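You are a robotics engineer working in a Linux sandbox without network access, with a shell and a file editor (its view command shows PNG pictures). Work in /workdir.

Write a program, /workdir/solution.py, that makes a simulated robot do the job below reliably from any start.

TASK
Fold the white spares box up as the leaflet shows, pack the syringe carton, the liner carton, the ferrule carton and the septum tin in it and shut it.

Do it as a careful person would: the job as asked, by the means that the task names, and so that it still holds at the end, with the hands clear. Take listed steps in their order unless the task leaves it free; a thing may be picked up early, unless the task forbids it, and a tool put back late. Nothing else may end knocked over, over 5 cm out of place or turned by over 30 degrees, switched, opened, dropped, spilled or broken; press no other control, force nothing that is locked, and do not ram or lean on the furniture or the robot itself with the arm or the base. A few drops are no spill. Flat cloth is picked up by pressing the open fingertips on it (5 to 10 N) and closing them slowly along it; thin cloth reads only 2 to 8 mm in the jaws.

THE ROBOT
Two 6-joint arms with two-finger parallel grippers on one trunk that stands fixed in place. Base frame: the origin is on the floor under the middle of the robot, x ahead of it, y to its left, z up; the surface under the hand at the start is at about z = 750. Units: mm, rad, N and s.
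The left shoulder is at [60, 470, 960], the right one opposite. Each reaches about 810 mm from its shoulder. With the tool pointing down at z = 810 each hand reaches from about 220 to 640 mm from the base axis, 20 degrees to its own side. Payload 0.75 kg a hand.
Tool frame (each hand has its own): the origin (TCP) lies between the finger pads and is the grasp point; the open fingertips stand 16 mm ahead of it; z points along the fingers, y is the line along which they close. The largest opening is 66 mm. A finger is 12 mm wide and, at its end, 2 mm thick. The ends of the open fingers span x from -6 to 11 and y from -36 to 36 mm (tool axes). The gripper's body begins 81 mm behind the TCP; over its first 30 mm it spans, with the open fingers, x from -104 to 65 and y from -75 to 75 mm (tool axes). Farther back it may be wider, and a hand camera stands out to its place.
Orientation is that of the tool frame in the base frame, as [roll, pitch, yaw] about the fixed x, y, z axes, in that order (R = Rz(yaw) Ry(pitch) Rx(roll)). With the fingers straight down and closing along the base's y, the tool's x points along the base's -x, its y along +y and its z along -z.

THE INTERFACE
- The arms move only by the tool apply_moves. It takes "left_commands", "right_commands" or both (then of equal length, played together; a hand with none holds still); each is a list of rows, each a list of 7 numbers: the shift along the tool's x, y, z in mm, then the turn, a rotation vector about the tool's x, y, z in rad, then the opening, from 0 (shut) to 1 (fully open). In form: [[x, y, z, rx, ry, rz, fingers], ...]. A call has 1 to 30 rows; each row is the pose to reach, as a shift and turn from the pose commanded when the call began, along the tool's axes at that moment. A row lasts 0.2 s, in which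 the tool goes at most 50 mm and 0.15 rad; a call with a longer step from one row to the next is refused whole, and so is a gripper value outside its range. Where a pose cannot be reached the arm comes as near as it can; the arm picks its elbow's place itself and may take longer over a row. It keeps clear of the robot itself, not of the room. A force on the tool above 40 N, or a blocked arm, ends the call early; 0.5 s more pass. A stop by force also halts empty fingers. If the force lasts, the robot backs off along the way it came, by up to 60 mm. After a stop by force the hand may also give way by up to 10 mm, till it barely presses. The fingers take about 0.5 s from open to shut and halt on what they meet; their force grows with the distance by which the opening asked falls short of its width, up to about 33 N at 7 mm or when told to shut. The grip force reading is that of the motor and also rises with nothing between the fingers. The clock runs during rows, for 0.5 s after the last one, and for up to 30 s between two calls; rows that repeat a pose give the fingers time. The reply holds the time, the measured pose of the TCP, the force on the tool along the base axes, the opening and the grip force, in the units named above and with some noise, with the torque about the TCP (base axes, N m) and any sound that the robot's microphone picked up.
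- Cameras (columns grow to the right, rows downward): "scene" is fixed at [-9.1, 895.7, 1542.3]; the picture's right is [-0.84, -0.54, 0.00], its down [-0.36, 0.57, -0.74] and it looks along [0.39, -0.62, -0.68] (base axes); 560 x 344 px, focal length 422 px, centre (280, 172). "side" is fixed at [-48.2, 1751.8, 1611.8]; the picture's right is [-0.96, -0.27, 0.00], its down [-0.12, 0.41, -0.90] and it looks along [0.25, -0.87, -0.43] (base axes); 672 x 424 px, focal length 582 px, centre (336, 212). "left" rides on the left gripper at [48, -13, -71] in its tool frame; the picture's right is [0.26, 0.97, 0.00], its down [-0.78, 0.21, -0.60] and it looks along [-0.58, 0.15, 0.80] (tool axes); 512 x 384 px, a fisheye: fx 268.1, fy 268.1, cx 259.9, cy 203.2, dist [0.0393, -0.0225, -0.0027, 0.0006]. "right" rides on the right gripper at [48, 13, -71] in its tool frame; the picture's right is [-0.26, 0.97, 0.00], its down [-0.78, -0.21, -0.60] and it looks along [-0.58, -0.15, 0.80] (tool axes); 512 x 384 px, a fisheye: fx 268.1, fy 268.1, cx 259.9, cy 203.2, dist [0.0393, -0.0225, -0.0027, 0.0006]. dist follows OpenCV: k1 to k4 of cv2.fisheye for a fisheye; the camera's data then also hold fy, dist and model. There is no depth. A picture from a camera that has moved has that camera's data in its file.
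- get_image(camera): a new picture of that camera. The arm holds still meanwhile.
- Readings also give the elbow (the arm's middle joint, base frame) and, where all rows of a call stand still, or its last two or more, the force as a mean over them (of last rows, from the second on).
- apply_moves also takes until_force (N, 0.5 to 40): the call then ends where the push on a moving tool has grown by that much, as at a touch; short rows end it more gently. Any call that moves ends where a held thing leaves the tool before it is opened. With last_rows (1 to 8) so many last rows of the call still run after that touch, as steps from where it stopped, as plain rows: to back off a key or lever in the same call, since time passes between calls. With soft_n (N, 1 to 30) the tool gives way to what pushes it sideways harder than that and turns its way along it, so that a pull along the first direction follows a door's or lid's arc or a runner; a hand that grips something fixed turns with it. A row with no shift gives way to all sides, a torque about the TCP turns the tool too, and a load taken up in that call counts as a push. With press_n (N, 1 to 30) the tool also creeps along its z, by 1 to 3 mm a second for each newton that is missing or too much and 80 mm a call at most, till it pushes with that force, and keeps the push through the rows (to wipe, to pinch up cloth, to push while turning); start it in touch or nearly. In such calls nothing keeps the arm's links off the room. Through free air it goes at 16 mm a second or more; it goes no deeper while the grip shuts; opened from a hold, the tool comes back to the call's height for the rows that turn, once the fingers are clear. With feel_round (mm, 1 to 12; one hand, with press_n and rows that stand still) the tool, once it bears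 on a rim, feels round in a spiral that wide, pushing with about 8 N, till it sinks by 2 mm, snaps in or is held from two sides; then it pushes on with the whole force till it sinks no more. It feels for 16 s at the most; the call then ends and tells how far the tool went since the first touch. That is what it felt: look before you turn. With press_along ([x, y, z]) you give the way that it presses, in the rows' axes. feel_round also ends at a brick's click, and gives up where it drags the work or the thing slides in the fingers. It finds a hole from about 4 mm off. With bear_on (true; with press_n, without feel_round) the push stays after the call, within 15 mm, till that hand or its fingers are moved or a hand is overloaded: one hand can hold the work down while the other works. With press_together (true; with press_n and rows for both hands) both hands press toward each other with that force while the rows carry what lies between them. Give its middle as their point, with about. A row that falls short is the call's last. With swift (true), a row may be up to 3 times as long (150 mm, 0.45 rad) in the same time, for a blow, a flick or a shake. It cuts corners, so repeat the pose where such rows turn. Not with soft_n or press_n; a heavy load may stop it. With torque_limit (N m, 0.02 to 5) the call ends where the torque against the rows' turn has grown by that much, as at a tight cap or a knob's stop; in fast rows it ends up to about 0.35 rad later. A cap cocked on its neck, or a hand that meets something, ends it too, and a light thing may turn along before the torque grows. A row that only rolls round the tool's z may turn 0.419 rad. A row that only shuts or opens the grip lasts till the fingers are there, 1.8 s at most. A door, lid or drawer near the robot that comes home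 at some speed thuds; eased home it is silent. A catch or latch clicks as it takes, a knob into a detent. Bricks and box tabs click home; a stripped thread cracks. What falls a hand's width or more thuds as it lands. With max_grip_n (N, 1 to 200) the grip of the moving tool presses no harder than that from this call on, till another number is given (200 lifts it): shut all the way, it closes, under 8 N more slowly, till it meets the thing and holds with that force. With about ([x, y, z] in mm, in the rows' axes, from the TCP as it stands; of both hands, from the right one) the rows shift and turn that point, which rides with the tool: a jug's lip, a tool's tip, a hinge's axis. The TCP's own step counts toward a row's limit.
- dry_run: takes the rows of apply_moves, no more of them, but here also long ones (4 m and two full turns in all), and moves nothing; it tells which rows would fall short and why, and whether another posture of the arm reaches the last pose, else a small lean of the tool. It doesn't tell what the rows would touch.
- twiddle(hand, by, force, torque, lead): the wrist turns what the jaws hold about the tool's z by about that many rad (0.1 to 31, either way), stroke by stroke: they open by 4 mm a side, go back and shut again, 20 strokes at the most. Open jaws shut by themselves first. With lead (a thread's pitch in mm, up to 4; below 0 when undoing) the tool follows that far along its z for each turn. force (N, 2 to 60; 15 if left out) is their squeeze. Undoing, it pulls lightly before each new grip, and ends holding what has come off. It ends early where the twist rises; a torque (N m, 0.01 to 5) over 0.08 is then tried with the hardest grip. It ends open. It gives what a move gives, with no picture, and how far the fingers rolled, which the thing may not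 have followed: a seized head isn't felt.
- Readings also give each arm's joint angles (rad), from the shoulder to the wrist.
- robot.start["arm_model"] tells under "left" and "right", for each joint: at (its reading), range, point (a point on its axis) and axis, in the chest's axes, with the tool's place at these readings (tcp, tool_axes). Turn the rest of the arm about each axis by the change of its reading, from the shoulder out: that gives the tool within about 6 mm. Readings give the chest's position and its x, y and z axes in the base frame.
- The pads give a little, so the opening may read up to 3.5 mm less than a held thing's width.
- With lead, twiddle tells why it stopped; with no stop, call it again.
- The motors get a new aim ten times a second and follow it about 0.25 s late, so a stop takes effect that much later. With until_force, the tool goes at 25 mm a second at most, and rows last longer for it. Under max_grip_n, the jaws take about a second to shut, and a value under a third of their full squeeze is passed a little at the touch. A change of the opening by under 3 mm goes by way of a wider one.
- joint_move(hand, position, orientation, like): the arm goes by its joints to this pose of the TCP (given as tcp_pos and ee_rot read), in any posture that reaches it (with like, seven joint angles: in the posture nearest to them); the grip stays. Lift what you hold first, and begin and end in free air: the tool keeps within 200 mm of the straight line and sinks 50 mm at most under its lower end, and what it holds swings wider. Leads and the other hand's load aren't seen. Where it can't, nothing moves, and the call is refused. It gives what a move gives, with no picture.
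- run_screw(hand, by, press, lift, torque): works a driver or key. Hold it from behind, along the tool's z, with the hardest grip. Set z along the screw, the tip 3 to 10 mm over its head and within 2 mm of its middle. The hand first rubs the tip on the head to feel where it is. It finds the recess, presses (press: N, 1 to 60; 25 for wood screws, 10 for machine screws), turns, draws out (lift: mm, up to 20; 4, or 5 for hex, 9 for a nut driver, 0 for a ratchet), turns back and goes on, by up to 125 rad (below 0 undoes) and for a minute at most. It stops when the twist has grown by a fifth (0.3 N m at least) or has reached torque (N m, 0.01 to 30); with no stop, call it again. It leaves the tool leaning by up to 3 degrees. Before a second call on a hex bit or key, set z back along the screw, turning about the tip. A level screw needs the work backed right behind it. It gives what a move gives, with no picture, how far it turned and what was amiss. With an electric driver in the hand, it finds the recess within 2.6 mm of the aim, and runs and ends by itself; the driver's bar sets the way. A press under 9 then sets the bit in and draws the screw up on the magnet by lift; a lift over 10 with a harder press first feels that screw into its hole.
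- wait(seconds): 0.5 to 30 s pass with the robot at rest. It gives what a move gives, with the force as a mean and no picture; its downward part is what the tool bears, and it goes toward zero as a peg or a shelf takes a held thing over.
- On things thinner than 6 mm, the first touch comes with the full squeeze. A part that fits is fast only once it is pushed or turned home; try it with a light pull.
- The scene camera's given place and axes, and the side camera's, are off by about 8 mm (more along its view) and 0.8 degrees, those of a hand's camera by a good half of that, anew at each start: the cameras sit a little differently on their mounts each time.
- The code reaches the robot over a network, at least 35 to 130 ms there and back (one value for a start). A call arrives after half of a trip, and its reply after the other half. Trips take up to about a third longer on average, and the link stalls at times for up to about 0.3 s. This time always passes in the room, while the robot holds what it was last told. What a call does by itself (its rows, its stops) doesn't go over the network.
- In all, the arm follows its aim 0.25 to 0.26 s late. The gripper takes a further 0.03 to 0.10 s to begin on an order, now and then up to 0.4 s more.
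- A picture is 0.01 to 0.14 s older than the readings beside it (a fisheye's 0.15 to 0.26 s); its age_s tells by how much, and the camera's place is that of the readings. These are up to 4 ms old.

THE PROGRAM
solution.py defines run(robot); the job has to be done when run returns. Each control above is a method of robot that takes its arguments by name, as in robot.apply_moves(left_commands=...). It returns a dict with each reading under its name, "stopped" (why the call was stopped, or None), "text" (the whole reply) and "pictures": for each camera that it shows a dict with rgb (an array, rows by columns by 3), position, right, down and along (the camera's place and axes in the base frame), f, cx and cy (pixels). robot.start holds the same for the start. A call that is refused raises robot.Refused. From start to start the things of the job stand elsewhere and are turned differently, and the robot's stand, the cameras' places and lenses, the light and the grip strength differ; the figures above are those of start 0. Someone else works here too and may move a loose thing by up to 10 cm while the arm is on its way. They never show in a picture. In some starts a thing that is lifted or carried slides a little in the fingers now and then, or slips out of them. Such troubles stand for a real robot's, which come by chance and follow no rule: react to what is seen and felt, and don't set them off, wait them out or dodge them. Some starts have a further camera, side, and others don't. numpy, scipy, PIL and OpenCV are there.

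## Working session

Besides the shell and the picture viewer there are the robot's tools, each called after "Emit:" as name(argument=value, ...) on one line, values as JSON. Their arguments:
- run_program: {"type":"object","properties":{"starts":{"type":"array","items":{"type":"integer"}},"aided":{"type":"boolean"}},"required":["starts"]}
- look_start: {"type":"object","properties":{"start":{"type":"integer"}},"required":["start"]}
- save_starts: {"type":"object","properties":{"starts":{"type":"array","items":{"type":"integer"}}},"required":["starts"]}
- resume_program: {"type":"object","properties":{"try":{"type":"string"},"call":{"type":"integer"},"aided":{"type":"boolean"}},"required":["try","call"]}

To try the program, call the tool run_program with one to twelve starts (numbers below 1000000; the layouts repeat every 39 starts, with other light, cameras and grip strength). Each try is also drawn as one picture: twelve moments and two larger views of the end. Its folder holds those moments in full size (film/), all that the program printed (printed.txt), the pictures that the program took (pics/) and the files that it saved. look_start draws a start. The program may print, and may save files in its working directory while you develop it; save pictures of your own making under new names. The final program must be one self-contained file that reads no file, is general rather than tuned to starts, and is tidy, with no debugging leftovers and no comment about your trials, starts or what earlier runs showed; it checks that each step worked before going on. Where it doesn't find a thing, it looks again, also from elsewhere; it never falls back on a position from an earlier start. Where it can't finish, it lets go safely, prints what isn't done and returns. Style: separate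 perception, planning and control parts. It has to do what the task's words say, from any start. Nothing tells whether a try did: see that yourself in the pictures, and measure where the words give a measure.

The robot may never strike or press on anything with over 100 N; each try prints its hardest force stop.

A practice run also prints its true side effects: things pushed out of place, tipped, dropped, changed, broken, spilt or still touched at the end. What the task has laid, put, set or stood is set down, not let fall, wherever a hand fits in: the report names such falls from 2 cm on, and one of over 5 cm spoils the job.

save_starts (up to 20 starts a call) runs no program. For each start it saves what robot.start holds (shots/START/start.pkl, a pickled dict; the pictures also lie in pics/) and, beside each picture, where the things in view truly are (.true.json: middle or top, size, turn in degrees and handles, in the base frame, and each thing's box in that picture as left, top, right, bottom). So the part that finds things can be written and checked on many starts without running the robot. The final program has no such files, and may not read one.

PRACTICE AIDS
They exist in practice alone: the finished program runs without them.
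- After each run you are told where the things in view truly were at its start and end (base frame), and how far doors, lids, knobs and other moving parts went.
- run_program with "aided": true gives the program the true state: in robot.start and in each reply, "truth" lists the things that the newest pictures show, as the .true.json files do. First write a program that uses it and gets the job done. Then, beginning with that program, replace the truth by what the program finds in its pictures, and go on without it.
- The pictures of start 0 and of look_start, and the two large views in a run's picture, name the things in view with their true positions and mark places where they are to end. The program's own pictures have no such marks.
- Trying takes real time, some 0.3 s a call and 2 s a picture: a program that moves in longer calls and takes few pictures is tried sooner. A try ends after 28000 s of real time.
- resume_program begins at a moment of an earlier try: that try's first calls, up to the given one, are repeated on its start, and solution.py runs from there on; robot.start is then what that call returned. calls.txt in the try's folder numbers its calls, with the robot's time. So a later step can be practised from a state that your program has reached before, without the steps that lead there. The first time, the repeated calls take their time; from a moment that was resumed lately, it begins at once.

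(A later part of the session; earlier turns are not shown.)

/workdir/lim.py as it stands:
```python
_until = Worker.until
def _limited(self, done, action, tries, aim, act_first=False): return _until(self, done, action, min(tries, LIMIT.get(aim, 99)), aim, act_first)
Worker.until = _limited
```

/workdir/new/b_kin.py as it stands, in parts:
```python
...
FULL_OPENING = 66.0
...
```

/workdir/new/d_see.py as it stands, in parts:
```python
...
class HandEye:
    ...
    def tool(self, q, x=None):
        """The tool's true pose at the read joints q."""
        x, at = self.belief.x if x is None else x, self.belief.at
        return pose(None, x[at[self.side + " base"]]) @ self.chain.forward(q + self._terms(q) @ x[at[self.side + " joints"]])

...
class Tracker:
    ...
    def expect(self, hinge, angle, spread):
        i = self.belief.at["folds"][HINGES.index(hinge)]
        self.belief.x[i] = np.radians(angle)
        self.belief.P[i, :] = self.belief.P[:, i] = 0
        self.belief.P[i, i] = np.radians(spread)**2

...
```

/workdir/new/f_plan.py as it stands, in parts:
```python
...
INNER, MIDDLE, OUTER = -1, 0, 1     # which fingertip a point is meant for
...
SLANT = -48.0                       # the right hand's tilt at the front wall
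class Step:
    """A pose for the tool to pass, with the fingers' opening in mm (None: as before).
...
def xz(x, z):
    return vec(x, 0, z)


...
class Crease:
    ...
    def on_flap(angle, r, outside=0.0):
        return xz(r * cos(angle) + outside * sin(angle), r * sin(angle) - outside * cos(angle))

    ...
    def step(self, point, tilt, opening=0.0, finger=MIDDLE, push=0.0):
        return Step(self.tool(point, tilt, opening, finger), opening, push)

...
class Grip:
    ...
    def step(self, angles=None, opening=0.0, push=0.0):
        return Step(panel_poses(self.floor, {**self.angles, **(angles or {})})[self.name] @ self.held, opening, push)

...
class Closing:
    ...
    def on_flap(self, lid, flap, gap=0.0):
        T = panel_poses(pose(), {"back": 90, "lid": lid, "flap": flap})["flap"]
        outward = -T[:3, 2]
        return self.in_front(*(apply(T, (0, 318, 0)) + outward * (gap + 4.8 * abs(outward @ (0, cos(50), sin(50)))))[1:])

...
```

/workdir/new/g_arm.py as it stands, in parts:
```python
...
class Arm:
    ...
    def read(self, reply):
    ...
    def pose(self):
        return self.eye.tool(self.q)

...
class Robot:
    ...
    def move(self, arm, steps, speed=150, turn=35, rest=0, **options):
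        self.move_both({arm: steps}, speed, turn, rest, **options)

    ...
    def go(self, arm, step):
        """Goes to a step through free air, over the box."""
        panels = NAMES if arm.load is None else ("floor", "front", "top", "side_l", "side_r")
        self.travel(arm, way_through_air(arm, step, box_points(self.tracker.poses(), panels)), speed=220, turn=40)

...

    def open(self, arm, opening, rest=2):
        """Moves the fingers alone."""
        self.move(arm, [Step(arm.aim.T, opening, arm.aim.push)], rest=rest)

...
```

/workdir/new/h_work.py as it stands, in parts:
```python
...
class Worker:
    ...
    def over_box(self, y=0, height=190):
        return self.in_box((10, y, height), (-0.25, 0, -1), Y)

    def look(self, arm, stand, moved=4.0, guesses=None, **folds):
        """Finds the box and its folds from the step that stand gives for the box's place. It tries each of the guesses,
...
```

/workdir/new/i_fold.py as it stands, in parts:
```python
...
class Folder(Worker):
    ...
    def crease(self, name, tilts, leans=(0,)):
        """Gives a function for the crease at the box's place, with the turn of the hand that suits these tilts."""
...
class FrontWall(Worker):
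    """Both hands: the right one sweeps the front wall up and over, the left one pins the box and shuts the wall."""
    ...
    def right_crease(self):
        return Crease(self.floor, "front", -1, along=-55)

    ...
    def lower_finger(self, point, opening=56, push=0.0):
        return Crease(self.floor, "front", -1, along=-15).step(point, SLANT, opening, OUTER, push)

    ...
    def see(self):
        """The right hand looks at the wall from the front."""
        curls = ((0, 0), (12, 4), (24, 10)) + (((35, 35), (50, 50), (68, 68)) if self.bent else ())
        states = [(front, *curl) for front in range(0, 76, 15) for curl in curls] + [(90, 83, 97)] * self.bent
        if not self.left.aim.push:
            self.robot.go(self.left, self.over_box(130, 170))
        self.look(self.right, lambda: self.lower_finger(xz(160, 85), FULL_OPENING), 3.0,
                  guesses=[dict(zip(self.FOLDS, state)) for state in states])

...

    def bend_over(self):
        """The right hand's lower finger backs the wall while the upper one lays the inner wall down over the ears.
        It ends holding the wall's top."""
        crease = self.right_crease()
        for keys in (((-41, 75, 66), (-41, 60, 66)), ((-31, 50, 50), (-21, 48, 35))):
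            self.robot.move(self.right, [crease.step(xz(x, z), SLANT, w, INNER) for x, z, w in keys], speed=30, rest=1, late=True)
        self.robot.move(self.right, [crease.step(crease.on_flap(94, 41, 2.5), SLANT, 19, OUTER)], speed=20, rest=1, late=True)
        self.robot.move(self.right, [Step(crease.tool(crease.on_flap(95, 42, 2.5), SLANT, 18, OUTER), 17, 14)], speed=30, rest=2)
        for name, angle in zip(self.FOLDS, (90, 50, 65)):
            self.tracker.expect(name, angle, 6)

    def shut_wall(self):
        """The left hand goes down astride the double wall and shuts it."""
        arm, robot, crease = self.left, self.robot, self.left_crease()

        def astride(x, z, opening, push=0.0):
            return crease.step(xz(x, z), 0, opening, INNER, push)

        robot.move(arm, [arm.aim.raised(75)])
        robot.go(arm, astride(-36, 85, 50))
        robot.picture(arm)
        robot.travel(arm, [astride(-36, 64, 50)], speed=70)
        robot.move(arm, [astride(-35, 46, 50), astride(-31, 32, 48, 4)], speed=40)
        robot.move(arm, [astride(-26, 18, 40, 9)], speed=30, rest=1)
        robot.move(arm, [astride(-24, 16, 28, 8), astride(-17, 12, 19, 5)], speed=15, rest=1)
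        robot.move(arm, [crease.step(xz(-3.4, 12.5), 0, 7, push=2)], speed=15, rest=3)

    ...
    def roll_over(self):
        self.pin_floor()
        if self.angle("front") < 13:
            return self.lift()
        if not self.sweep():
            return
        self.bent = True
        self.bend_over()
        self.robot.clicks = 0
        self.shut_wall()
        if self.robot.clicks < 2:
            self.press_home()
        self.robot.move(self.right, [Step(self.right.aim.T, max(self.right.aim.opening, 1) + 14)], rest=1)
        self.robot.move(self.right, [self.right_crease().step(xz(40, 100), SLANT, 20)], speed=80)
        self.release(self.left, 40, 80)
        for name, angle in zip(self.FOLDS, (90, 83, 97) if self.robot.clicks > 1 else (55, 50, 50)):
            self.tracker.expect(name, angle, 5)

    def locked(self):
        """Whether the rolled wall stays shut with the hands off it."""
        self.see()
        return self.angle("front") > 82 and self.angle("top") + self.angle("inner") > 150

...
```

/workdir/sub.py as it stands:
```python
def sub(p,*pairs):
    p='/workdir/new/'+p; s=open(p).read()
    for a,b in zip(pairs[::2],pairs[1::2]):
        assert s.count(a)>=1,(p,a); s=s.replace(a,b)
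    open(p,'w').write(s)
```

Emit:
resume_program(try="079_start3", call=217, aided=true)

```text
start 3: the program ran to its end; ended at 527 s after 57 calls; force stops 1, the hardest at 40 N; side effects: none; picture: runs/083_start3/film.png
truly, at the start (base frame, mm): white spares box middle [389.0, 211.0, 751.0], turned -4.0 degrees; syringe carton middle [431.0, -115.0, 764.0], turned -83.0 degrees; white spares box inside top [389.0, 213.0, 753.0], turned -4.0 degrees; liner carton middle [350.0, -112.0, 763.0], turned -88.0 degrees; ferrule carton middle [264.0, -87.0, 763.0], turned -81.0 degrees; septum tin middle [271.0, -173.0, 764.0], turned -85.0 degrees; white spares box front wall middle [381.0, 103.0, 751.0], turned to -0.0 degrees (shut 90.0, open 0.0); white spares box left front ear middle [264.0, 112.0, 751.0], turned to -0.0 degrees (shut 90.0, open 0.0); white spares box wall top middle [379.0, 74.0, 751.0], turned to -0.0 degrees (shut 90.0, open 0.0); white spares box left side middle [271.0, 219.0, 751.0], turned to 0.0 degrees (shut 90.0, open 0.0); white spares box inner wall middle [377.0, 44.0, 751.0], turned to -0.0 degrees (shut 90.0, open 0.0); grey picking tray middle [343.0, -122.0, 756.0], turned -85.0 degrees; white spares box right front ear middle [499.0, 96.0, 751.0], turned to -0.0 degrees (shut 90.0, open 0.0); white spares box right side middle [507.0, 204.0, 751.0], turned to 0.0 degrees (shut 90.0, open 0.0); white spares box back wall middle [396.0, 319.0, 751.0], turned to -0.0 degrees (shut 90.0, open 0.0); white spares box left back ear middle [278.0, 327.0, 751.0], turned to 0.0 degrees (shut 90.0, open 0.0)
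truly, at the end (base frame, mm): white spares box middle [404.0, 276.0, 751.0], turned -16.0 degrees; syringe carton middle [431.0, -115.0, 764.0], turned -83.0 degrees; white spares box inside top [405.0, 278.0, 753.0], turned -16.0 degrees; liner carton middle [350.0, -112.0, 763.0], turned -88.0 degrees; ferrule carton middle [264.0, -87.0, 763.0], turned -81.0 degrees; septum tin middle [271.0, -173.0, 764.0], turned -85.0 degrees; white spares box inner wall middle [372.0, 164.0, 827.0], turned to 11.4 degrees (shut 90.0, open 0.0); white spares box wall top middle [373.0, 166.0, 797.0], turned to 22.5 degrees (shut 90.0, open 0.0); white spares box front wall middle [377.0, 182.0, 773.0], turned to 52.9 degrees (shut 90.0, open 0.0); white spares box left back ear middle [361.0, 372.0, 783.0], turned to 85.1 degrees (shut 90.0, open 0.0); white spares box right back ear middle [494.0, 341.0, 783.0], turned to 73.4 degrees (shut 90.0, open 0.0); white spares box left front ear middle [318.0, 221.0, 783.0], turned to 92.4 degrees (shut 90.0, open 0.0); white spares box right front ear middle [448.0, 184.0, 783.0], turned to 92.4 degrees (shut 90.0, open 0.0); white spares box back wall middle [434.0, 380.0, 751.0], turned to 0.0 degrees (shut 90.0, open 0.0); white spares box left side middle [311.0, 303.0, 778.0], turned to 78.6 degrees (shut 90.0, open 0.0); white spares box right side middle [497.0, 250.0, 778.0], turned to 78.7 degrees (shut 90.0, open 0.0)
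truly, parts that move: white spares box front wall turns from 90 (shut) to 0 (open) degrees: -0 at the start, -0 to 94.5 on the way, 52.9 at the end; white spares box left front ear turns from 90 (shut) to 0 (open) degrees: -0 at the start, -0 to 113.4 on the way, 92.4 at the end; white spares box wall top turns from 90 (shut) to 0 (open) degrees: -0 at the start, -0.6 to 45 on the way, 22.5 at the end; white spares box left side turns from 90 (shut) to 0 (open) degrees: 0 at the start, 0 to 79.1 on the way, 78.6 at the end; white spares box inner wall turns from 90 (shut) to 0 (open) degrees: -0 at the start, -0 to 24.8 on the way, 11.4 at the end; white spares box right front ear turns from 90 (shut) to 0 (open) degrees: -0 at the start, -0 to 118.6 on the way, 92.4 at the end; white spares box right side turns from 90 (shut) to 0 (open) degrees: 0 at the start, 0 to 80.3 on the way, 78.7 at the end; white spares box back wall turns from 90 (shut) to 0 (open) degrees: -0 at the start, -0.1 to 0.2 on the way, 0 at the end
```

```bash
cd /workdir; W=170 KEEPR='s/L\(-2[3-7],1[0-9][^)]*\) //' ./tr 083 3 243 330; grep -E "Trying|TROUBLE|CRASH|STATE" runs/083_start3/more.txt
```

```text
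243 463s lift R(-12,-98.9,97.5 w56.6 g1 F4) | 387,234,0,y-9 f=55 t=8 i=16 
244 466s wait R(-12,-97.8,97.9 w56.5 g0 F3) | 387,234,0,y-9 f=56 t=7 i=15 
245 468s crease_and_leave R(-16,-134.4,68.7 w55.8 g0 F-8) | 387,234,0,y-9 f=30 t=2 i=9 
246 469s crease_and_leave R(-17,-170.5,92.3 w55.8 g0 F-7) | 387,234,0,y-9 f=28 t=1 
247 471s go R(-16,-221.0,105.7 w66.0 g0 F-6) | 387,234,0,y-9 
248 SEE look r ok 17 0.90 2.0s at 385,235,y-9 d(-2,1,y0) f28/28 t6/1!! i5/9
249 475s go R(-55,-219.2,74.0 w66.0 g0 F4) | 387,234,0,y-9 
250 SEE look r ok 16 0.91 0.2s at 385,236,y-9 d(-2,2,y-0) t6/1!!
251 477s sweep R(-55,-200.5,41.8 w0.0 g22 F7) | 387,233,0,y-9 
252 480s sweep R(-54,-70.7,66.4 w64.4 g0 F6) | 387,233,0,y-9 sr=79 f=94 t=15 i=23 lf=113 rf=119 
253 483s bend_over R(-54,-58.8,48.9 w65.3 g2 F12) | 387,233,0,y-9 sl=77 sr=78 t=42 i=25 lf=108 rf=111 
254 485s bend_over R(-54,-68.1,52.8 w35.5 g2 F-0) | 387,233,0,y-9 sl=79 sr=79 f=93 t=45 i=24 lf=107 rf=107 
255 487s bend_over R(-54,-73.3,59.6 w19.6 g1 F-4) | 387,233,0,y-9 t=34 i=16 lf=105 rf=106 
256 488s bend_over R(-54,-72.6,57.2 w19.2 g4 F15) | 387,233,0,y-9 sl=78 t=42 i=17 lf=106 rf=107 
257 489s shut_wall L(-28,9.2,77.8 w19.8 g0 F-7) R(-54,-72.4,57.2 w19.3 g5 F16) | 387,234,0,y-9 lf=108 rf=109 
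258 492s go L(51,-59.1,83.7 w51.1 g3 F2) R(-53,-72.2,58.2 w18.8 g4 F16) | 391,232,0,y-11 sr=78 f=94 t=39 i=8 lf=110 rf=112 
260 494s shut_wall L(54,-61.9,69.2 w51.2 g4 F8) R(-53,-72.7,57.2 w18.8 g3 F15) | 395,227,0,y-15 f=93 t=41 i=18 lf=104 rf=106 
261 496s shut_wall L(55,-69.1,54.2 w49.9 g1 F-0) R(-52,-72.7,57.6 w18.1 g2 F4) | 399,225,0,y-18 sl=79 sr=79 t=39 i=15 lf=105 rf=105 STOP stopped in row 5 (left hand): the
Trying again to lock the front wall: stopped in row 5 (left hand): the force on the tool passed its limit at 40 N (the readings are from after the stop); the commanded po
262 497s let_go L(57,-74.1,73.9 w65.7 g0 F-5) R(-52,-72.5,58.0 w17.9 g0 F2) | 399,225,0,y-18 t=38 
263 498s let_go L(58,-74.2,74.4 w65.7 g0 F-4) | 399,226,0,y-18 t=36 
264 499s let_go L(73,-68.6,126.8 w65.7 g0 F-3) R(-52,-72.3,58.6 w17.8 g1 F1) | 399,226,0,y-18 t=34 
265 500s let_go R(-51,-69.2,74.0 w37.6 g0 F-6) | 404,275,1,y-16 f=61 t=23 i=12 lf=92 rf=92 
266 501s let_go R(-51,-68.7,74.8 w37.6 g0 F-6) | 404,275,1,y-16 
267 503s let_go R(-52,-103.7,116.1 w37.7 g0 F-7) | 404,276,0,y-16 f=53 t=22 i=11 
268 504s jump L(73,-68.3,123.4 w65.7 g0 F3) | 404,276,0,y-16 
269 505s jump R(-52,-104.7,113.6 w37.7 g0 F4) | 404,276,0,y-16 
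270 509s go L(11,127.1,168.5 w65.7 g0 F0) R(-53,-105.3,110.7 w37.7 g0 F4) | 404,276,0,y-16 
271 511s go R(-17,-219.5,107.5 w65.7 g0 F-7) | 404,276,0,y-16 
272 SEE look r ok 12 0.87 13.5s at 414,304,y-16 d(10,28,y0) f44/53!! t38/22!! i33/11!! lf84/92?!! rf84/92?!!
273 527s go L(-14,56.9,170.6 w65.7 g0 F-2) R(-15,-219.6,109.9 w65.7 g0 F4) | 404,276,0,y-16 
274 SEE look r ok 12 0.80 0.2s at 412,300,y-16 d(8,24,y-0) f46/53!! t36/22!! i37/11!! lf84/92!! rf84/92!!
TROUBLE could not lock the front wall
Trying again to lock the front wall: stopped in row 5 (left hand): the force on the tool passed its limit at 40 N (the readings are from after the stop); the commanded pose is now the measured one
TROUBLE could not lock the front wall
```

```bash
cd /workdir; python3 - <<'E'
from sub import sub
sub('g_arm.py','''    def open(self, arm, opening, rest=2):''','''    def insist(self, arm, step, most, speed=30, **options):
        """Goes to a step against something that yields, by aiming up to so many mm beyond it."""
        beyond = np.zeros(3)
        for _ in range(4):
            self.move(arm, [Step(pose(None, beyond) @ step.T, step.opening, step.push)], speed=speed, rest=1, **options)
            short = step.T[:3, 3] - arm.pose[:3, 3]
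            if np.linalg.norm(short) < 3 or np.linalg.norm(beyond) > most - 1:
                break
            beyond += short
            beyond *= min(1, most / np.linalg.norm(beyond))

    def open(self, arm, opening, rest=2):''')
s=open('new/i_fold.py').read()
a=s.index("        for keys in (((-41, 75, 66)"); b=s.index("        self.robot.move(self.right, [Step(crease.tool(crease.on_flap(95, 42")
s=s[:a]+'''        self.robot.move(self.right, [crease.step(xz(-41, 75), SLANT, 66, INNER, 4)], speed=30)
        for x, z, w in ((-41, 60, 66), (-33, 50, 53), (-23, 49, 38)):
            self.robot.insist(self.right, crease.step(xz(x, z), SLANT, w, INNER, 12), 16, late=True)
        self.robot.move(self.right, [crease.step(crease.on_flap(94, 41, 2.5), SLANT, 19, OUTER, 14)], speed=20, rest=1, late=True)
'''+s[b:]
s=s.replace('''((0, 0), (12, 4), (24, 10)) + (((35, 35), (50, 50), (68, 68)) if self.bent else ())''','''((0, 0), (3, 9)) + (((22, 12), (40, 25), (50, 50), (20, 70), (68, 68)) if self.bent else ())''')
s=s.replace('''            self.robot.go(self.left, self.over_box(130, 170))
        self.look(self.right, lambda: self.lower_finger(xz(160, 85), FULL_OPENING), 3.0,''','''            self.look(self.left, lambda: self.over_box(110, 170))
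        self.look(self.right, lambda: self.lower_finger(xz(160, 85), FULL_OPENING), 1.5,''')
open('new/i_fold.py','w').write(s)
E
./mk "RESUME={3:'/workdir/runs/079_start3/state_ears.pkl'}" "LAST='front'" "LIMIT={'lock the front wall':2}" lim.py
```

```text
ok
```

Emit:
resume_program(try="079_start3", call=217, aided=true)

```text
start 3: the program ran to its end; ended at 530 s after 67 calls; force stops 1, the hardest at 40 N; side effects: none; picture: runs/084_start3/film.png
truly, at the start (base frame, mm): white spares box middle [389.0, 211.0, 751.0], turned -4.0 degrees; syringe carton middle [431.0, -115.0, 764.0], turned -83.0 degrees; white spares box inside top [389.0, 213.0, 753.0], turned -4.0 degrees; liner carton middle [350.0, -112.0, 763.0], turned -88.0 degrees; ferrule carton middle [264.0, -87.0, 763.0], turned -81.0 degrees; septum tin middle [271.0, -173.0, 764.0], turned -85.0 degrees; white spares box front wall middle [381.0, 103.0, 751.0], turned to -0.0 degrees (shut 90.0, open 0.0); white spares box left front ear middle [264.0, 112.0, 751.0], turned to -0.0 degrees (shut 90.0, open 0.0); white spares box wall top middle [379.0, 74.0, 751.0], turned to -0.0 degrees (shut 90.0, open 0.0); white spares box left side middle [271.0, 219.0, 751.0], turned to 0.0 degrees (shut 90.0, open 0.0); white spares box inner wall middle [377.0, 44.0, 751.0], turned to -0.0 degrees (shut 90.0, open 0.0); grey picking tray middle [343.0, -122.0, 756.0], turned -85.0 degrees; white spares box right front ear middle [499.0, 96.0, 751.0], turned to -0.0 degrees (shut 90.0, open 0.0); white spares box right side middle [507.0, 204.0, 751.0], turned to 0.0 degrees (shut 90.0, open 0.0); white spares box back wall middle [396.0, 319.0, 751.0], turned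 to -0.0 degrees (shut 90.0, open 0.0); white spares box left back ear middle [278.0, 327.0, 751.0], turned to 0.0 degrees (shut 90.0, open 0.0)
truly, at the end (base frame, mm): white spares box middle [389.0, 268.0, 751.0], turned -9.0 degrees; syringe carton middle [431.0, -115.0, 764.0], turned -83.0 degrees; white spares box inside top [389.0, 270.0, 753.0], turned -9.0 degrees; liner carton middle [350.0, -112.0, 763.0], turned -88.0 degrees; ferrule carton middle [264.0, -87.0, 763.0], turned -81.0 degrees; septum tin middle [271.0, -173.0, 764.0], turned -85.0 degrees; white spares box inner wall middle [372.0, 161.0, 825.0], turned to 32.8 degrees (shut 90.0, open 0.0); white spares box wall top middle [371.0, 155.0, 797.0], turned to 20.6 degrees (shut 90.0, open 0.0); white spares box right back ear middle [469.0, 343.0, 782.0], turned to 73.4 degrees (shut 90.0, open 0.0); white spares box front wall middle [374.0, 171.0, 773.0], turned to 52.3 degrees (shut 90.0, open 0.0); white spares box left back ear middle [336.0, 358.0, 782.0], turned to 85.1 degrees (shut 90.0, open 0.0); white spares box back wall middle [406.0, 375.0, 751.0], turned to 0.0 degrees (shut 90.0, open 0.0); white spares box left front ear middle [311.0, 202.0, 782.0], turned to 92.1 degrees (shut 90.0, open 0.0); white spares box right front ear middle [442.0, 182.0, 782.0], turned to 92.2 degrees (shut 90.0, open 0.0); grey picking tray middle [343.0, -122.0, 756.0], turned -85.0 degrees; white spares box right side middle [483.0, 253.0, 778.0], turned to 81.8 degrees (shut 90.0, open 0.0)
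truly, parts that move: white spares box front wall turns from 90 (shut) to 0 (open) degrees: -0 at the start, -0 to 95.3 on the way, 52.3 at the end; white spares box left front ear turns from 90 (shut) to 0 (open) degrees: -0 at the start, -0 to 118.6 on the way, 92.1 at the end; white spares box wall top turns from 90 (shut) to 0 (open) degrees: -0 at the start, -0.6 to 45.2 on the way, 20.6 at the end; white spares box left side turns from 90 (shut) to 0 (open) degrees: 0 at the start, 0 to 84.4 on the way, 81.2 at the end; white spares box inner wall turns from 90 (shut) to 0 (open) degrees: -0 at the start, -0 to 60.4 on the way, 32.8 at the end; white spares box right front ear turns from 90 (shut) to 0 (open) degrees: -0 at the start, -0 to 125 on the way, 92.2 at the end; white spares box right side turns from 90 (shut) to 0 (open) degrees: 0 at the start, 0 to 84.7 on the way, 81.8 at the end; white spares box back wall turns from 90 (shut) to 0 (open) degrees: -0 at the start, -0.5 to 0.2 on the way, 0 at the end
```

```bash
cd /workdir; W=170 KEEPR='s/L\(-2[3-7],1[0-9][^)]*\) //' ./tr 084 3 252 330; grep -E "Trying|TROUBLE|CRASH|STATE" runs/084_start3/more.txt
```

```text
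252 476s sweep R(-55,-200.6,42.1 w0.2 g21 F7) | 387,233,0,y-9 
253 480s sweep R(-55,-71.8,64.2 w63.3 g0 F6) | 387,233,0,y-9 sl=77 sr=79 f=95 t=15 i=24 lf=117 rf=122 
254 481s bend_over R(-55,-62.0,53.6 w64.1 g1 F9) | 387,233,0,y-9 sl=76 sr=78 t=33 i=25 lf=119 rf=125 
255 483s insist R(-55,-59.3,42.5 w64.4 g2 F12) | 387,233,0,y-9 sl=78 f=94 t=45 i=30 lf=113 rf=115 
256 484s insist R(-56,-60.9,39.5 w66.2 g7 F9) | 387,233,0,y-9 sl=79 f=93 t=41 i=40 lf=112 rf=114 
257 486s insist R(-55,-62.1,39.6 w55.5 g15 F12) | 387,233,0,y-9 sl=80 sr=80 t=34 i=54 lf=113 rf=115 
258 488s insist R(-55,-62.9,39.3 w55.1 g8 F14) | 387,233,0,y-9 f=92 t=35 i=56 lf=112 rf=113 
259 489s insist R(-56,-63.3,38.6 w55.3 g9 F15) | 387,233,0,y-9 sl=81 sr=81 i=57 lf=111 
260 491s insist R(-55,-67.5,44.6 w39.6 g6 F10) | 387,233,0,y-9 sl=82 sr=82 f=93 i=58 lf=113 rf=114 
261 493s insist R(-55,-68.3,43.9 w40.2 g8 F13) | 387,233,0,y-9 f=92 t=36 lf=112 
262 494s insist R(-55,-68.0,43.4 w40.2 g9 F15) | 387,233,0,y-9 
263 497s bend_over R(-54,-72.3,51.0 w23.1 g16 F11) | 387,233,0,y-9 sl=84 sr=84 t=38 lf=113 rf=115 
264 498s bend_over R(-54,-72.9,51.8 w21.7 g22 F13) | 387,233,0,y-9 
265 500s shut_wall L(-28,8.4,77.8 w19.6 g0 F-7) R(-55,-72.8,51.9 w21.7 g17 F13) | 387,233,0,y-9 
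266 503s go L(48,-70.4,83.5 w50.0 g0 F1) R(-55,-72.8,51.9 w21.7 g16 F12) | 387,233,0,y-9 rf=114 
268 504s shut_wall L(47,-70.7,64.1 w50.0 g0 F4) R(-55,-72.8,51.9 w21.7 g17 F12) | 387,233,0,y-9 t=39 
269 506s shut_wall L(49,-73.1,56.6 w52.2 g0 F1) R(-54,-73.2,52.3 w20.2 g14 F2) | 388,232,0,y-10 sr=85 t=38 i=60 lf=112 STOP stopped in row 5 (left hand): the force on the
Trying again to lock the front wall: stopped in row 5 (left hand): the force on the tool passed its limit at 40 N (the readings are from after the stop); the commanded po
270 508s let_go L(53,-74.7,71.5 w65.7 g0 F-5) R(-53,-72.3,54.3 w18.7 g9 F3) | 389,234,0,y-10 i=52 lf=107 rf=109 
271 510s let_go L(53,-75.4,74.1 w65.6 g0 F2) R(-52,-71.0,58.7 w17.4 g0 F-0) | 390,241,1,y-10 sl=81 sr=82 f=90 t=30 i=40 lf=93 rf=93 STOP stopped in row 2 (right hand): th
272 511s let_go L(55,-76.2,76.5 w65.6 g0 F-3) R(-53,-70.9,58.5 w17.4 g0 F1) | 391,243,0,y-9 f=87 t=29 lf=92 rf=92 
273 512s let_go L(68,-72.7,122.8 w65.7 g0 F-2) R(-53,-71.0,58.4 w17.7 g1 F2) | 391,245,0,y-9 f=86 t=27 i=38 
274 514s let_go L(69,-72.8,122.7 w65.7 g0 F-1) R(-53,-68.4,71.2 w37.8 g0 F-8) | 390,267,1,y-9 f=64 t=22 i=34 
275 514s let_go R(-54,-68.3,71.8 w37.8 g0 F-8) | 390,267,0,y-9 
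276 516s let_go R(-55,-103.3,112.0 w37.8 g0 F-7) | 389,268,0,y-9 f=52 t=21 i=33 
277 517s jump L(68,-72.4,118.8 w65.7 g0 F3) | 389,268,0,y-9 
278 518s jump L(68,-72.5,118.4 w65.7 g0 F2) R(-56,-104.2,108.9 w37.8 g0 F4) | 389,268,0,y-9 
279 522s go L(12,109.2,170.7 w65.7 g0 F2) R(-56,-105.0,106.8 w37.8 g0 F5) | 389,268,0,y-9 
280 SEE look l ok 27 0.92 4.1s at 387,271,y-9 d(-2,3,y-0) f90/52!! t50/21!! i65/33!! lf85/92!! rf82/92!!
281 528s go L(10,109.7,170.7 w65.7 g0 F1) R(-53,-140.3,105.1 w37.8 g0 F3) | 389,268,0,y-9 
282 SEE look l ok 21 0.86 0.3s at 387,271,y-9 d(-2,3,y-0) f90/52!! t47/21!! i61/33!! lf85/92!! rf82/92!!
283 530s go R(-17,-219.2,109.2 w65.6 g0 F-6) | 389,268,0,y-9 
284 SEE look r ok 12 0.88 5.7s at 387,271,y-9 d(-2,3,y0) f50/52 t43/21!! i45/33!! lf85/92!! rf82/92!!
TROUBLE could not lock the front wall
Trying again to lock the front wall: stopped in row 5 (left hand): the force on the tool passed its limit at 40 N (the readings are from after the stop); the commanded pose is now the measured one
TROUBLE could not lock the front wall
```

```bash
cd /workdir; python3 - <<'E'
s=open('new/i_fold.py').read()
a=s.index("    def bend_over(self):"); b=s.index("    def shut_wall(self):")
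s=s[:a]+'''    def crease_top(self):
        """Bends the inner wall down till it meets the ears, which the wall has pushed in, and lets them spring back."""
        crease = self.right_crease()
        self.robot.move(self.right, [crease.step(xz(-41, z), SLANT, 66, INNER, push) for z, push in ((75, 4), (60, 14))], speed=30, rest=8)
        self.robot.move(self.right, [crease.step(xz(-36, 80), SLANT, 66, INNER), crease.step(xz(-31, 95), SLANT, 62, INNER)], speed=40, rest=2)

    def bend_over(self):
        """The right hand's lower finger backs the wall while the upper one lays the inner wall down over the ears.
        It ends holding the wall's top."""
        arm, robot, crease = self.right, self.robot, self.right_crease()
        robot.move(arm, [crease.step(xz(-35, 74), SLANT, 62, INNER, 2), crease.step(xz(-36, 58), SLANT, 62, INNER, 10)], speed=30, rest=1)
        for x, z, opening in ((-30, 49, 52), (-21, 48, 38)):
            robot.insist(arm, crease.step(xz(x, z), SLANT, opening, INNER, 12), 12, late=True)
        robot.move(arm, [crease.step(crease.on_flap(90, 41, 2.5), SLANT, 19, OUTER, 14)], speed=20, rest=2, late=True)
        for name, angle in zip(self.FOLDS, (90, 45, 75)):
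            self.tracker.expect(name, angle, 6)

'''+s[b:]
s=s.replace('''        self.bent = True
        self.bend_over()''','''        self.bent = True
        self.crease_top()
        self.bend_over()''')
open('new/i_fold.py','w').write(s)
E
./mk "RESUME={3:'/workdir/runs/079_start3/state_ears.pkl'}" "LAST='front'" "LIMIT={'lock the front wall':2}" lim.py
```

```text
ok
```

Emit:
resume_program(try="079_start3", call=217, aided=true)

```text
start 3: the program ran to its end; ended at 547 s after 75 calls; force stops 0; side effects: none; picture: runs/085_start3/film.png
truly, at the start (base frame, mm): white spares box middle [389.0, 211.0, 751.0], turned -4.0 degrees; syringe carton middle [431.0, -115.0, 764.0], turned -83.0 degrees; white spares box inside top [389.0, 213.0, 753.0], turned -4.0 degrees; liner carton middle [350.0, -112.0, 763.0], turned -88.0 degrees; ferrule carton middle [264.0, -87.0, 763.0], turned -81.0 degrees; septum tin middle [271.0, -173.0, 764.0], turned -85.0 degrees; white spares box front wall middle [381.0, 103.0, 751.0], turned to -0.0 degrees (shut 90.0, open 0.0); white spares box left front ear middle [264.0, 112.0, 751.0], turned to -0.0 degrees (shut 90.0, open 0.0); white spares box wall top middle [379.0, 74.0, 751.0], turned to -0.0 degrees (shut 90.0, open 0.0); white spares box left side middle [271.0, 219.0, 751.0], turned to 0.0 degrees (shut 90.0, open 0.0); white spares box inner wall middle [377.0, 44.0, 751.0], turned to -0.0 degrees (shut 90.0, open 0.0); grey picking tray middle [343.0, -122.0, 756.0], turned -85.0 degrees; white spares box right front ear middle [499.0, 96.0, 751.0], turned to -0.0 degrees (shut 90.0, open 0.0); white spares box right side middle [507.0, 204.0, 751.0], turned to 0.0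 degrees (shut 90.0, open 0.0); white spares box back wall middle [396.0, 319.0, 751.0], turned to -0.0 degrees (shut 90.0, open 0.0); white spares box left back ear middle [278.0, 327.0, 751.0], turned to 0.0 degrees (shut 90.0, open 0.0)
truly, at the end (base frame, mm): white spares box middle [389.0, 232.0, 751.0], turned -8.0 degrees; syringe carton middle [431.0, -115.0, 764.0], turned -83.0 degrees; white spares box inside top [389.0, 234.0, 753.0], turned -8.0 degrees; liner carton middle [350.0, -112.0, 763.0], turned -88.0 degrees; ferrule carton middle [264.0, -87.0, 763.0], turned -81.0 degrees; septum tin middle [271.0, -173.0, 764.0], turned -85.0 degrees; white spares box right back ear middle [465.0, 309.0, 779.0], turned to 73.4 degrees (shut 90.0, open 0.0); white spares box wall top middle [377.0, 155.0, 805.0], turned to 80.6 degrees (shut 90.0, open 0.0); white spares box left back ear middle [338.0, 321.0, 779.0], turned to 85.1 degrees (shut 90.0, open 0.0); white spares box front wall middle [377.0, 152.0, 778.0], turned to 89.5 degrees (shut 90.0, open 0.0); grey picking tray middle [343.0, -122.0, 756.0], turned -85.0 degrees; white spares box inner wall middle [378.0, 159.0, 779.0], turned to 98.5 degrees (shut 90.0, open 0.0); white spares box back wall middle [405.0, 340.0, 751.0], turned to 0.0 degrees (shut 90.0, open 0.0); white spares box left front ear middle [315.0, 164.0, 779.0], turned to 89.6 degrees (shut 90.0, open 0.0); white spares box right front ear middle [439.0, 146.0, 779.0], turned to 89.6 degrees (shut 90.0, open 0.0); white spares box right side middle [480.0, 219.0, 778.0], turned to 88.7 degrees (shut 90.0, open 0.0)
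truly, parts that move: white spares box front wall turns from 90 (shut) to 0 (open) degrees: -0 at the start, -0 to 94.3 on the way, 89.5 at the end; white spares box left front ear turns from 90 (shut) to 0 (open) degrees: -0 at the start, -0 to 111.8 on the way, 89.6 at the end; white spares box wall top turns from 90 (shut) to 0 (open) degrees: -0 at the start, -0.5 to 80.7 on the way, 80.6 at the end; white spares box left side turns from 90 (shut) to 0 (open) degrees: 0 at the start, 0 to 88.8 on the way, 88.8 at the end; white spares box inner wall turns from 90 (shut) to 0 (open) degrees: -0 at the start, -0 to 127.1 on the way, 98.5 at the end; white spares box right front ear turns from 90 (shut) to 0 (open) degrees: -0 at the start, -0 to 117 on the way, 89.6 at the end; white spares box right side turns from 90 (shut) to 0 (open) degrees: 0 at the start, 0 to 88.8 on the way, 88.7 at the end; white spares box back wall turns from 90 (shut) to 0 (open) degrees: -0 at the start, -1.4 to 0.1 on the way, 0 at the end
```

```bash
cd /workdir; W=170 KEEPR='s/L\(-2[3-7],1[0-9][^)]*\) //' ./tr 085 3 253 330; grep -E "STATE" runs/085_start3/more.txt
```

```text
253 480s sweep R(-54,-70.9,66.1 w63.3 g0 F6) | 387,233,0,y-9 sr=79 f=94 t=15 i=24 lf=112 rf=117 
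254 483s crease_top R(-55,-60.2,40.3 w64.9 g4 F10) | 387,233,0,y-9 sl=79 f=93 t=38 i=42 lf=107 rf=108 
255 486s crease_top R(-55,-72.4,71.1 w63.4 g0 F-7) | 387,233,0,y-9 f=84 t=24 i=29 lf=92 rf=92 
256 489s bend_over R(-55,-63.6,39.7 w63.2 g4 F11) | 387,233,0,y-9 f=82 t=38 i=56 lf=95 rf=95 
257 491s insist R(-55,-64.9,37.5 w53.4 g7 F11) | 387,233,0,y-9 sl=81 sr=81 f=89 t=32 i=65 lf=103 rf=104 
258 492s insist R(-55,-66.5,37.0 w53.8 g7 F10) | 387,233,0,y-9 sl=82 sr=82 f=88 i=67 lf=101 rf=101 
259 494s insist R(-55,-66.8,36.1 w53.8 g8 F11) | 387,233,0,y-9 f=87 i=69 lf=100 
260 495s insist R(-55,-72.5,37.1 w37.9 g8 F8) | 387,233,0,y-9 sl=85 sr=85 f=83 t=27 i=92 lf=89 rf=89 
261 496s bend_over L(-26,9.8,7.1 w19.5 g0 F4) R(-55,-73.1,36.3 w39.0 g2 F2) | 387,233,0,y-9 sl=86 sr=86 t=30 i=89 STOP stopped in row 1 (right hand): the held thing left 
262 498s bend_over L(-26,9.3,6.8 w19.1 g0 F13) R(-56,-78.0,43.4 w22.6 g14 F-1) | 387,232,0,y-9 f=86 t=22 i=109 
263 500s shut_wall L(-23,9.9,83.4 w19.9 g0 F-7) R(-56,-79.1,42.9 w21.0 g10 F1) | 386,232,3,y-9 sl=87 sr=87 f=87 t=24 i=112 b=-1 
264 503s go L(52,-68.5,90.9 w49.8 g0 F-0) R(-56,-79.7,42.8 w20.8 g10 F2) | 387,232,4,y-9 t=26 
266 504s shut_wall L(49,-69.2,65.9 w49.8 g0 F3) R(-56,-79.9,42.8 w20.6 g10 F1) | 387,232,5,y-9 t=27 
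267 506s shut_wall L(51,-74.3,32.7 w48.3 g0 F3) R(-56,-80.1,42.7 w20.6 g9 F2) | 387,232,5,y-9 sl=88 sr=88 
268 508s shut_wall L(52,-76.1,19.4 w40.3 g0 F5) R(-56,-81.1,41.6 w20.1 g6 F1) | 387,230,7,y-10 f=89 t=31 i=118 lf=90 rf=90 
269 510s shut_wall L(48,-79.0,14.4 w20.7 g9 F7) R(-56,-81.3,41.2 w20.4 g6 F2) | 385,229,6,y-9 f=90 t=37 i=127 
270 512s shut_wall L(48,-83.6,14.9 w11.1 g23 F2) R(-57,-81.5,41.0 w20.3 g6 F1) | 385,230,9,y-9 sl=89 f=91 t=52 i=124 
271 513s press_home L(49,-82.1,14.8 w9.2 g10 F2) R(-57,-81.9,41.3 w34.1 g0 F-2) | 385,231,1,y-8 f=90 t=57 i=122 
272 515s press_home L(49,-81.9,14.7 w8.8 g9 F2) R(-54,-104.1,107.5 w30.1 g0 F-7) | 386,231,0,y-8 t=59 i=120 
273 517s beside L(50,-80.5,13.1 w12.4 g6 F3) R(-54,-104.5,107.8 w30.1 g0 F-6) | 387,231,0,y-9 sl=88 t=52 i=122 
274 519s press_home L(50,-80.4,12.3 w12.7 g2 F5) R(-54,-66.0,86.8 w0.0 g20 F3) | 387,231,0,y-9 t=55 i=120 
275 521s press_home L(50,-80.3,12.1 w12.8 g2 F4) R(-56,-68.4,56.6 w0.0 g20 F5) | 387,231,0,y-9 
276 522s press_home L(50,-80.2,11.9 w12.7 g2 F4) R(-56,-68.2,55.8 w0.0 g20 F11) | 387,231,0,y-9 
277 524s press_home L(51,-79.2,11.7 w12.4 g1 F4) R(-55,-62.3,54.9 w0.0 g20 F12) | 389,233,0,y-10 t=57 i=118 
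278 525s press_home L(51,-78.8,11.4 w12.3 g1 F3) R(-55,-56.5,53.1 w0.0 g20 F18) | 389,234,0,y-10 t=64 i=112 
279 526s press_home L(51,-78.8,11.3 w12.0 g0 F4) R(-55,-56.3,52.7 w0.0 g20 F19) | 389,234,0,y-10 t=67 i=110 
280 528s press_home L(51,-78.8,11.2 w12.3 g1 F5) R(-55,-56.1,52.4 w0.0 g20 F23) | 389,234,0,y-10 t=69 i=108 
281 530s beside L(50,-79.5,11.3 w8.5 g15 F4) R(-55,-55.9,52.3 w0.0 g20 F22) | 389,234,0,y-10 i=111 
282 532s beside L(50,-79.4,11.0 w10.7 g0 F4) R(-55,-55.6,51.9 w0.0 g20 F22) | 389,234,0,y-10 sl=89 sr=89 t=75 i=104 
283 533s beside L(50,-79.6,11.0 w8.7 g18 F3) R(-55,-55.5,51.7 w0.0 g20 F22) | 389,234,1,y-10 t=76 
284 535s beside L(49,-79.7,11.0 w10.7 g0 F5) R(-55,-55.6,51.3 w0.0 g20 F21) | 389,234,0,y-10 t=80 i=99 heard: click, click 
285 536s roll_over L(49,-79.6,11.2 w10.6 g0 F2) R(-55,-52.7,59.0 w15.0 g0 F4) | 389,233,1,y-9 t=81 i=98 
286 538s roll_over L(49,-80.0,11.3 w10.6 g0 F2) R(-55,-118.9,115.8 w19.8 g0 F-8) | 388,232,1,y-9 
287 539s release L(49,-79.8,10.4 w39.6 g0 F2) | 389,232,0,y-8 
288 540s release L(80,-77.6,88.3 w39.6 g0 F0) R(-55,-119.4,116.6 w19.8 g0 F-6) | 389,232,0,y-8 
289 544s go L(11,108.6,174.9 w65.7 g0 F1) R(-55,-119.7,117.4 w19.8 g0 F-6) | 389,232,0,y-8 b=0 
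290 SEE look l ok 30 0.91 0.3s at 386,236,y-8 d(-3,4,y-0) sl79/89!! lf85/90!! sr81/89!! rf84/90!!
291 547s go L(10,110.3,175.4 w65.7 g0 F0) R(-14,-217.1,123.6 w66.0 g0 F-5) | 389,232,0,y-8 
292 SEE look r ok 20 0.72 10.5s at 386,235,y-8 d(-3,3,y-0) f89/90 t84/81 i97/98 sl80/89?!! lf84/90!! sr81/89!! rf83/90!!
STATE front call 292 547s cpu 18 real 167
DONE
STATE front call 292 547s cpu 18 real 167
```

```bash
cd /workdir; python3 - <<'E'
from sub import sub
sub('i_fold.py','''        for name, angle in zip(self.FOLDS, (90, 83, 97) if self.robot.clicks > 1 else (55, 50, 50)):
            self.tracker.expect(name, angle, 5)
''','''        self.expect_wall(self.robot.clicks > 1)
''','''    def locked(self):''','''    def expect_wall(self, locked):
        names = self.FOLDS + ("side_l", "side_r", "ear_lf", "ear_rf")
        for name, angle in zip(names, (90, 82, 97, 89, 89, 90, 90) if locked else (53, 30, 70, 85, 85, 90, 90)):
            self.tracker.expect(name, angle, 2 if locked else 5)

    def locked(self):''')
E
cat > fix.py <<'E'
_load = load_state
def load_state(L, path):
    R, bench = _load(L, path); FrontWall(R, bench).expect_wall(True); return R, bench
E
./mk "RESUME={3:'/workdir/runs/085_start3/state_front.pkl'}" "LAST='wings'" "LIMIT={'raise the back wall':2,'fold a wing in':2}" lim.py fix.py
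```

```text
ok
```

Emit:
resume_program(try="085_start3", call=292, aided=true)

```text
start 3: the program ran to its end; ended at 789 s after 109 calls; force stops 0; side effects: none; picture: runs/086_start3/film.png
truly, at the start (base frame, mm): white spares box middle [389.0, 211.0, 751.0], turned -4.0 degrees; syringe carton middle [431.0, -115.0, 764.0], turned -83.0 degrees; white spares box inside top [389.0, 213.0, 753.0], turned -4.0 degrees; liner carton middle [350.0, -112.0, 763.0], turned -88.0 degrees; ferrule carton middle [264.0, -87.0, 763.0], turned -81.0 degrees; septum tin middle [271.0, -173.0, 764.0], turned -85.0 degrees; white spares box front wall middle [381.0, 103.0, 751.0], turned to -0.0 degrees (shut 90.0, open 0.0); white spares box left front ear middle [264.0, 112.0, 751.0], turned to -0.0 degrees (shut 90.0, open 0.0); white spares box wall top middle [379.0, 74.0, 751.0], turned to -0.0 degrees (shut 90.0, open 0.0); white spares box left side middle [271.0, 219.0, 751.0], turned to 0.0 degrees (shut 90.0, open 0.0); white spares box inner wall middle [377.0, 44.0, 751.0], turned to -0.0 degrees (shut 90.0, open 0.0); grey picking tray middle [343.0, -122.0, 756.0], turned -85.0 degrees; white spares box right front ear middle [499.0, 96.0, 751.0], turned to -0.0 degrees (shut 90.0, open 0.0); white spares box right side middle [507.0, 204.0, 751.0], turned to 0.0 degrees (shut 90.0, open 0.0); white spares box back wall middle [396.0, 319.0, 751.0], turned to -0.0 degrees (shut 90.0, open 0.0); white spares box left back ear middle [278.0, 327.0, 751.0], turned to 0.0 degrees (shut 90.0, open 0.0)
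truly, at the end (base frame, mm): white spares box middle [388.0, 230.0, 751.0], turned -8.0 degrees; syringe carton middle [431.0, -115.0, 764.0], turned -83.0 degrees; white spares box inside top [389.0, 232.0, 753.0], turned -8.0 degrees; liner carton middle [350.0, -112.0, 763.0], turned -88.0 degrees; ferrule carton middle [264.0, -87.0, 763.0], turned -81.0 degrees; septum tin middle [271.0, -173.0, 764.0], turned -85.0 degrees; white spares box lid flap middle [421.0, 449.0, 919.0], turned to 53.8 degrees (shut 90.0, open 0.0); white spares box lid middle [414.0, 404.0, 840.0], turned to 13.6 degrees (shut 90.0, open 0.0); white spares box right lid wing middle [500.0, 378.0, 856.0], turned to 86.0 degrees (shut 90.0, open 0.0); white spares box left lid wing middle [326.0, 404.0, 856.0], turned to 88.7 degrees (shut 90.0, open 0.0); grey picking tray middle [343.0, -122.0, 756.0], turned -85.0 degrees; white spares box back wall middle [403.0, 333.0, 767.0], turned to 35.2 degrees (shut 90.0, open 0.0); white spares box right back ear middle [462.0, 296.0, 779.0], turned to 94.2 degrees (shut 90.0, open 0.0); white spares box left back ear middle [337.0, 315.0, 779.0], turned to 94.5 degrees (shut 90.0, open 0.0); leaflet middle [663.0, 426.0, 883.0], turned -84.0 degrees; headspace cap middle [605.0, -114.0, 821.0], turned -90.0 degrees
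truly, parts that move: white spares box front wall turns from 90 (shut) to 0 (open) degrees: -0 at the start, -0 to 94.3 on the way, 89.5 at the end; white spares box left front ear turns from 90 (shut) to 0 (open) degrees: -0 at the start, -0 to 111.8 on the way, 89.6 at the end; white spares box wall top turns from 90 (shut) to 0 (open) degrees: -0 at the start, -0.5 to 80.7 on the way, 80.5 at the end; white spares box left side turns from 90 (shut) to 0 (open) degrees: 0 at the start, 0 to 91.5 on the way, 88.8 at the end; white spares box inner wall turns from 90 (shut) to 0 (open) degrees: -0 at the start, -0 to 127.1 on the way, 98.6 at the end; white spares box right front ear turns from 90 (shut) to 0 (open) degrees: -0 at the start, -0 to 117 on the way, 89.6 at the end; white spares box right side turns from 90 (shut) to 0 (open) degrees: 0 at the start, 0 to 89.2 on the way, 88.9 at the end; white spares box back wall turns from 90 (shut) to 0 (open) degrees: -0 at the start, -1.4 to 35.2 on the way, 35.2 at the end
```

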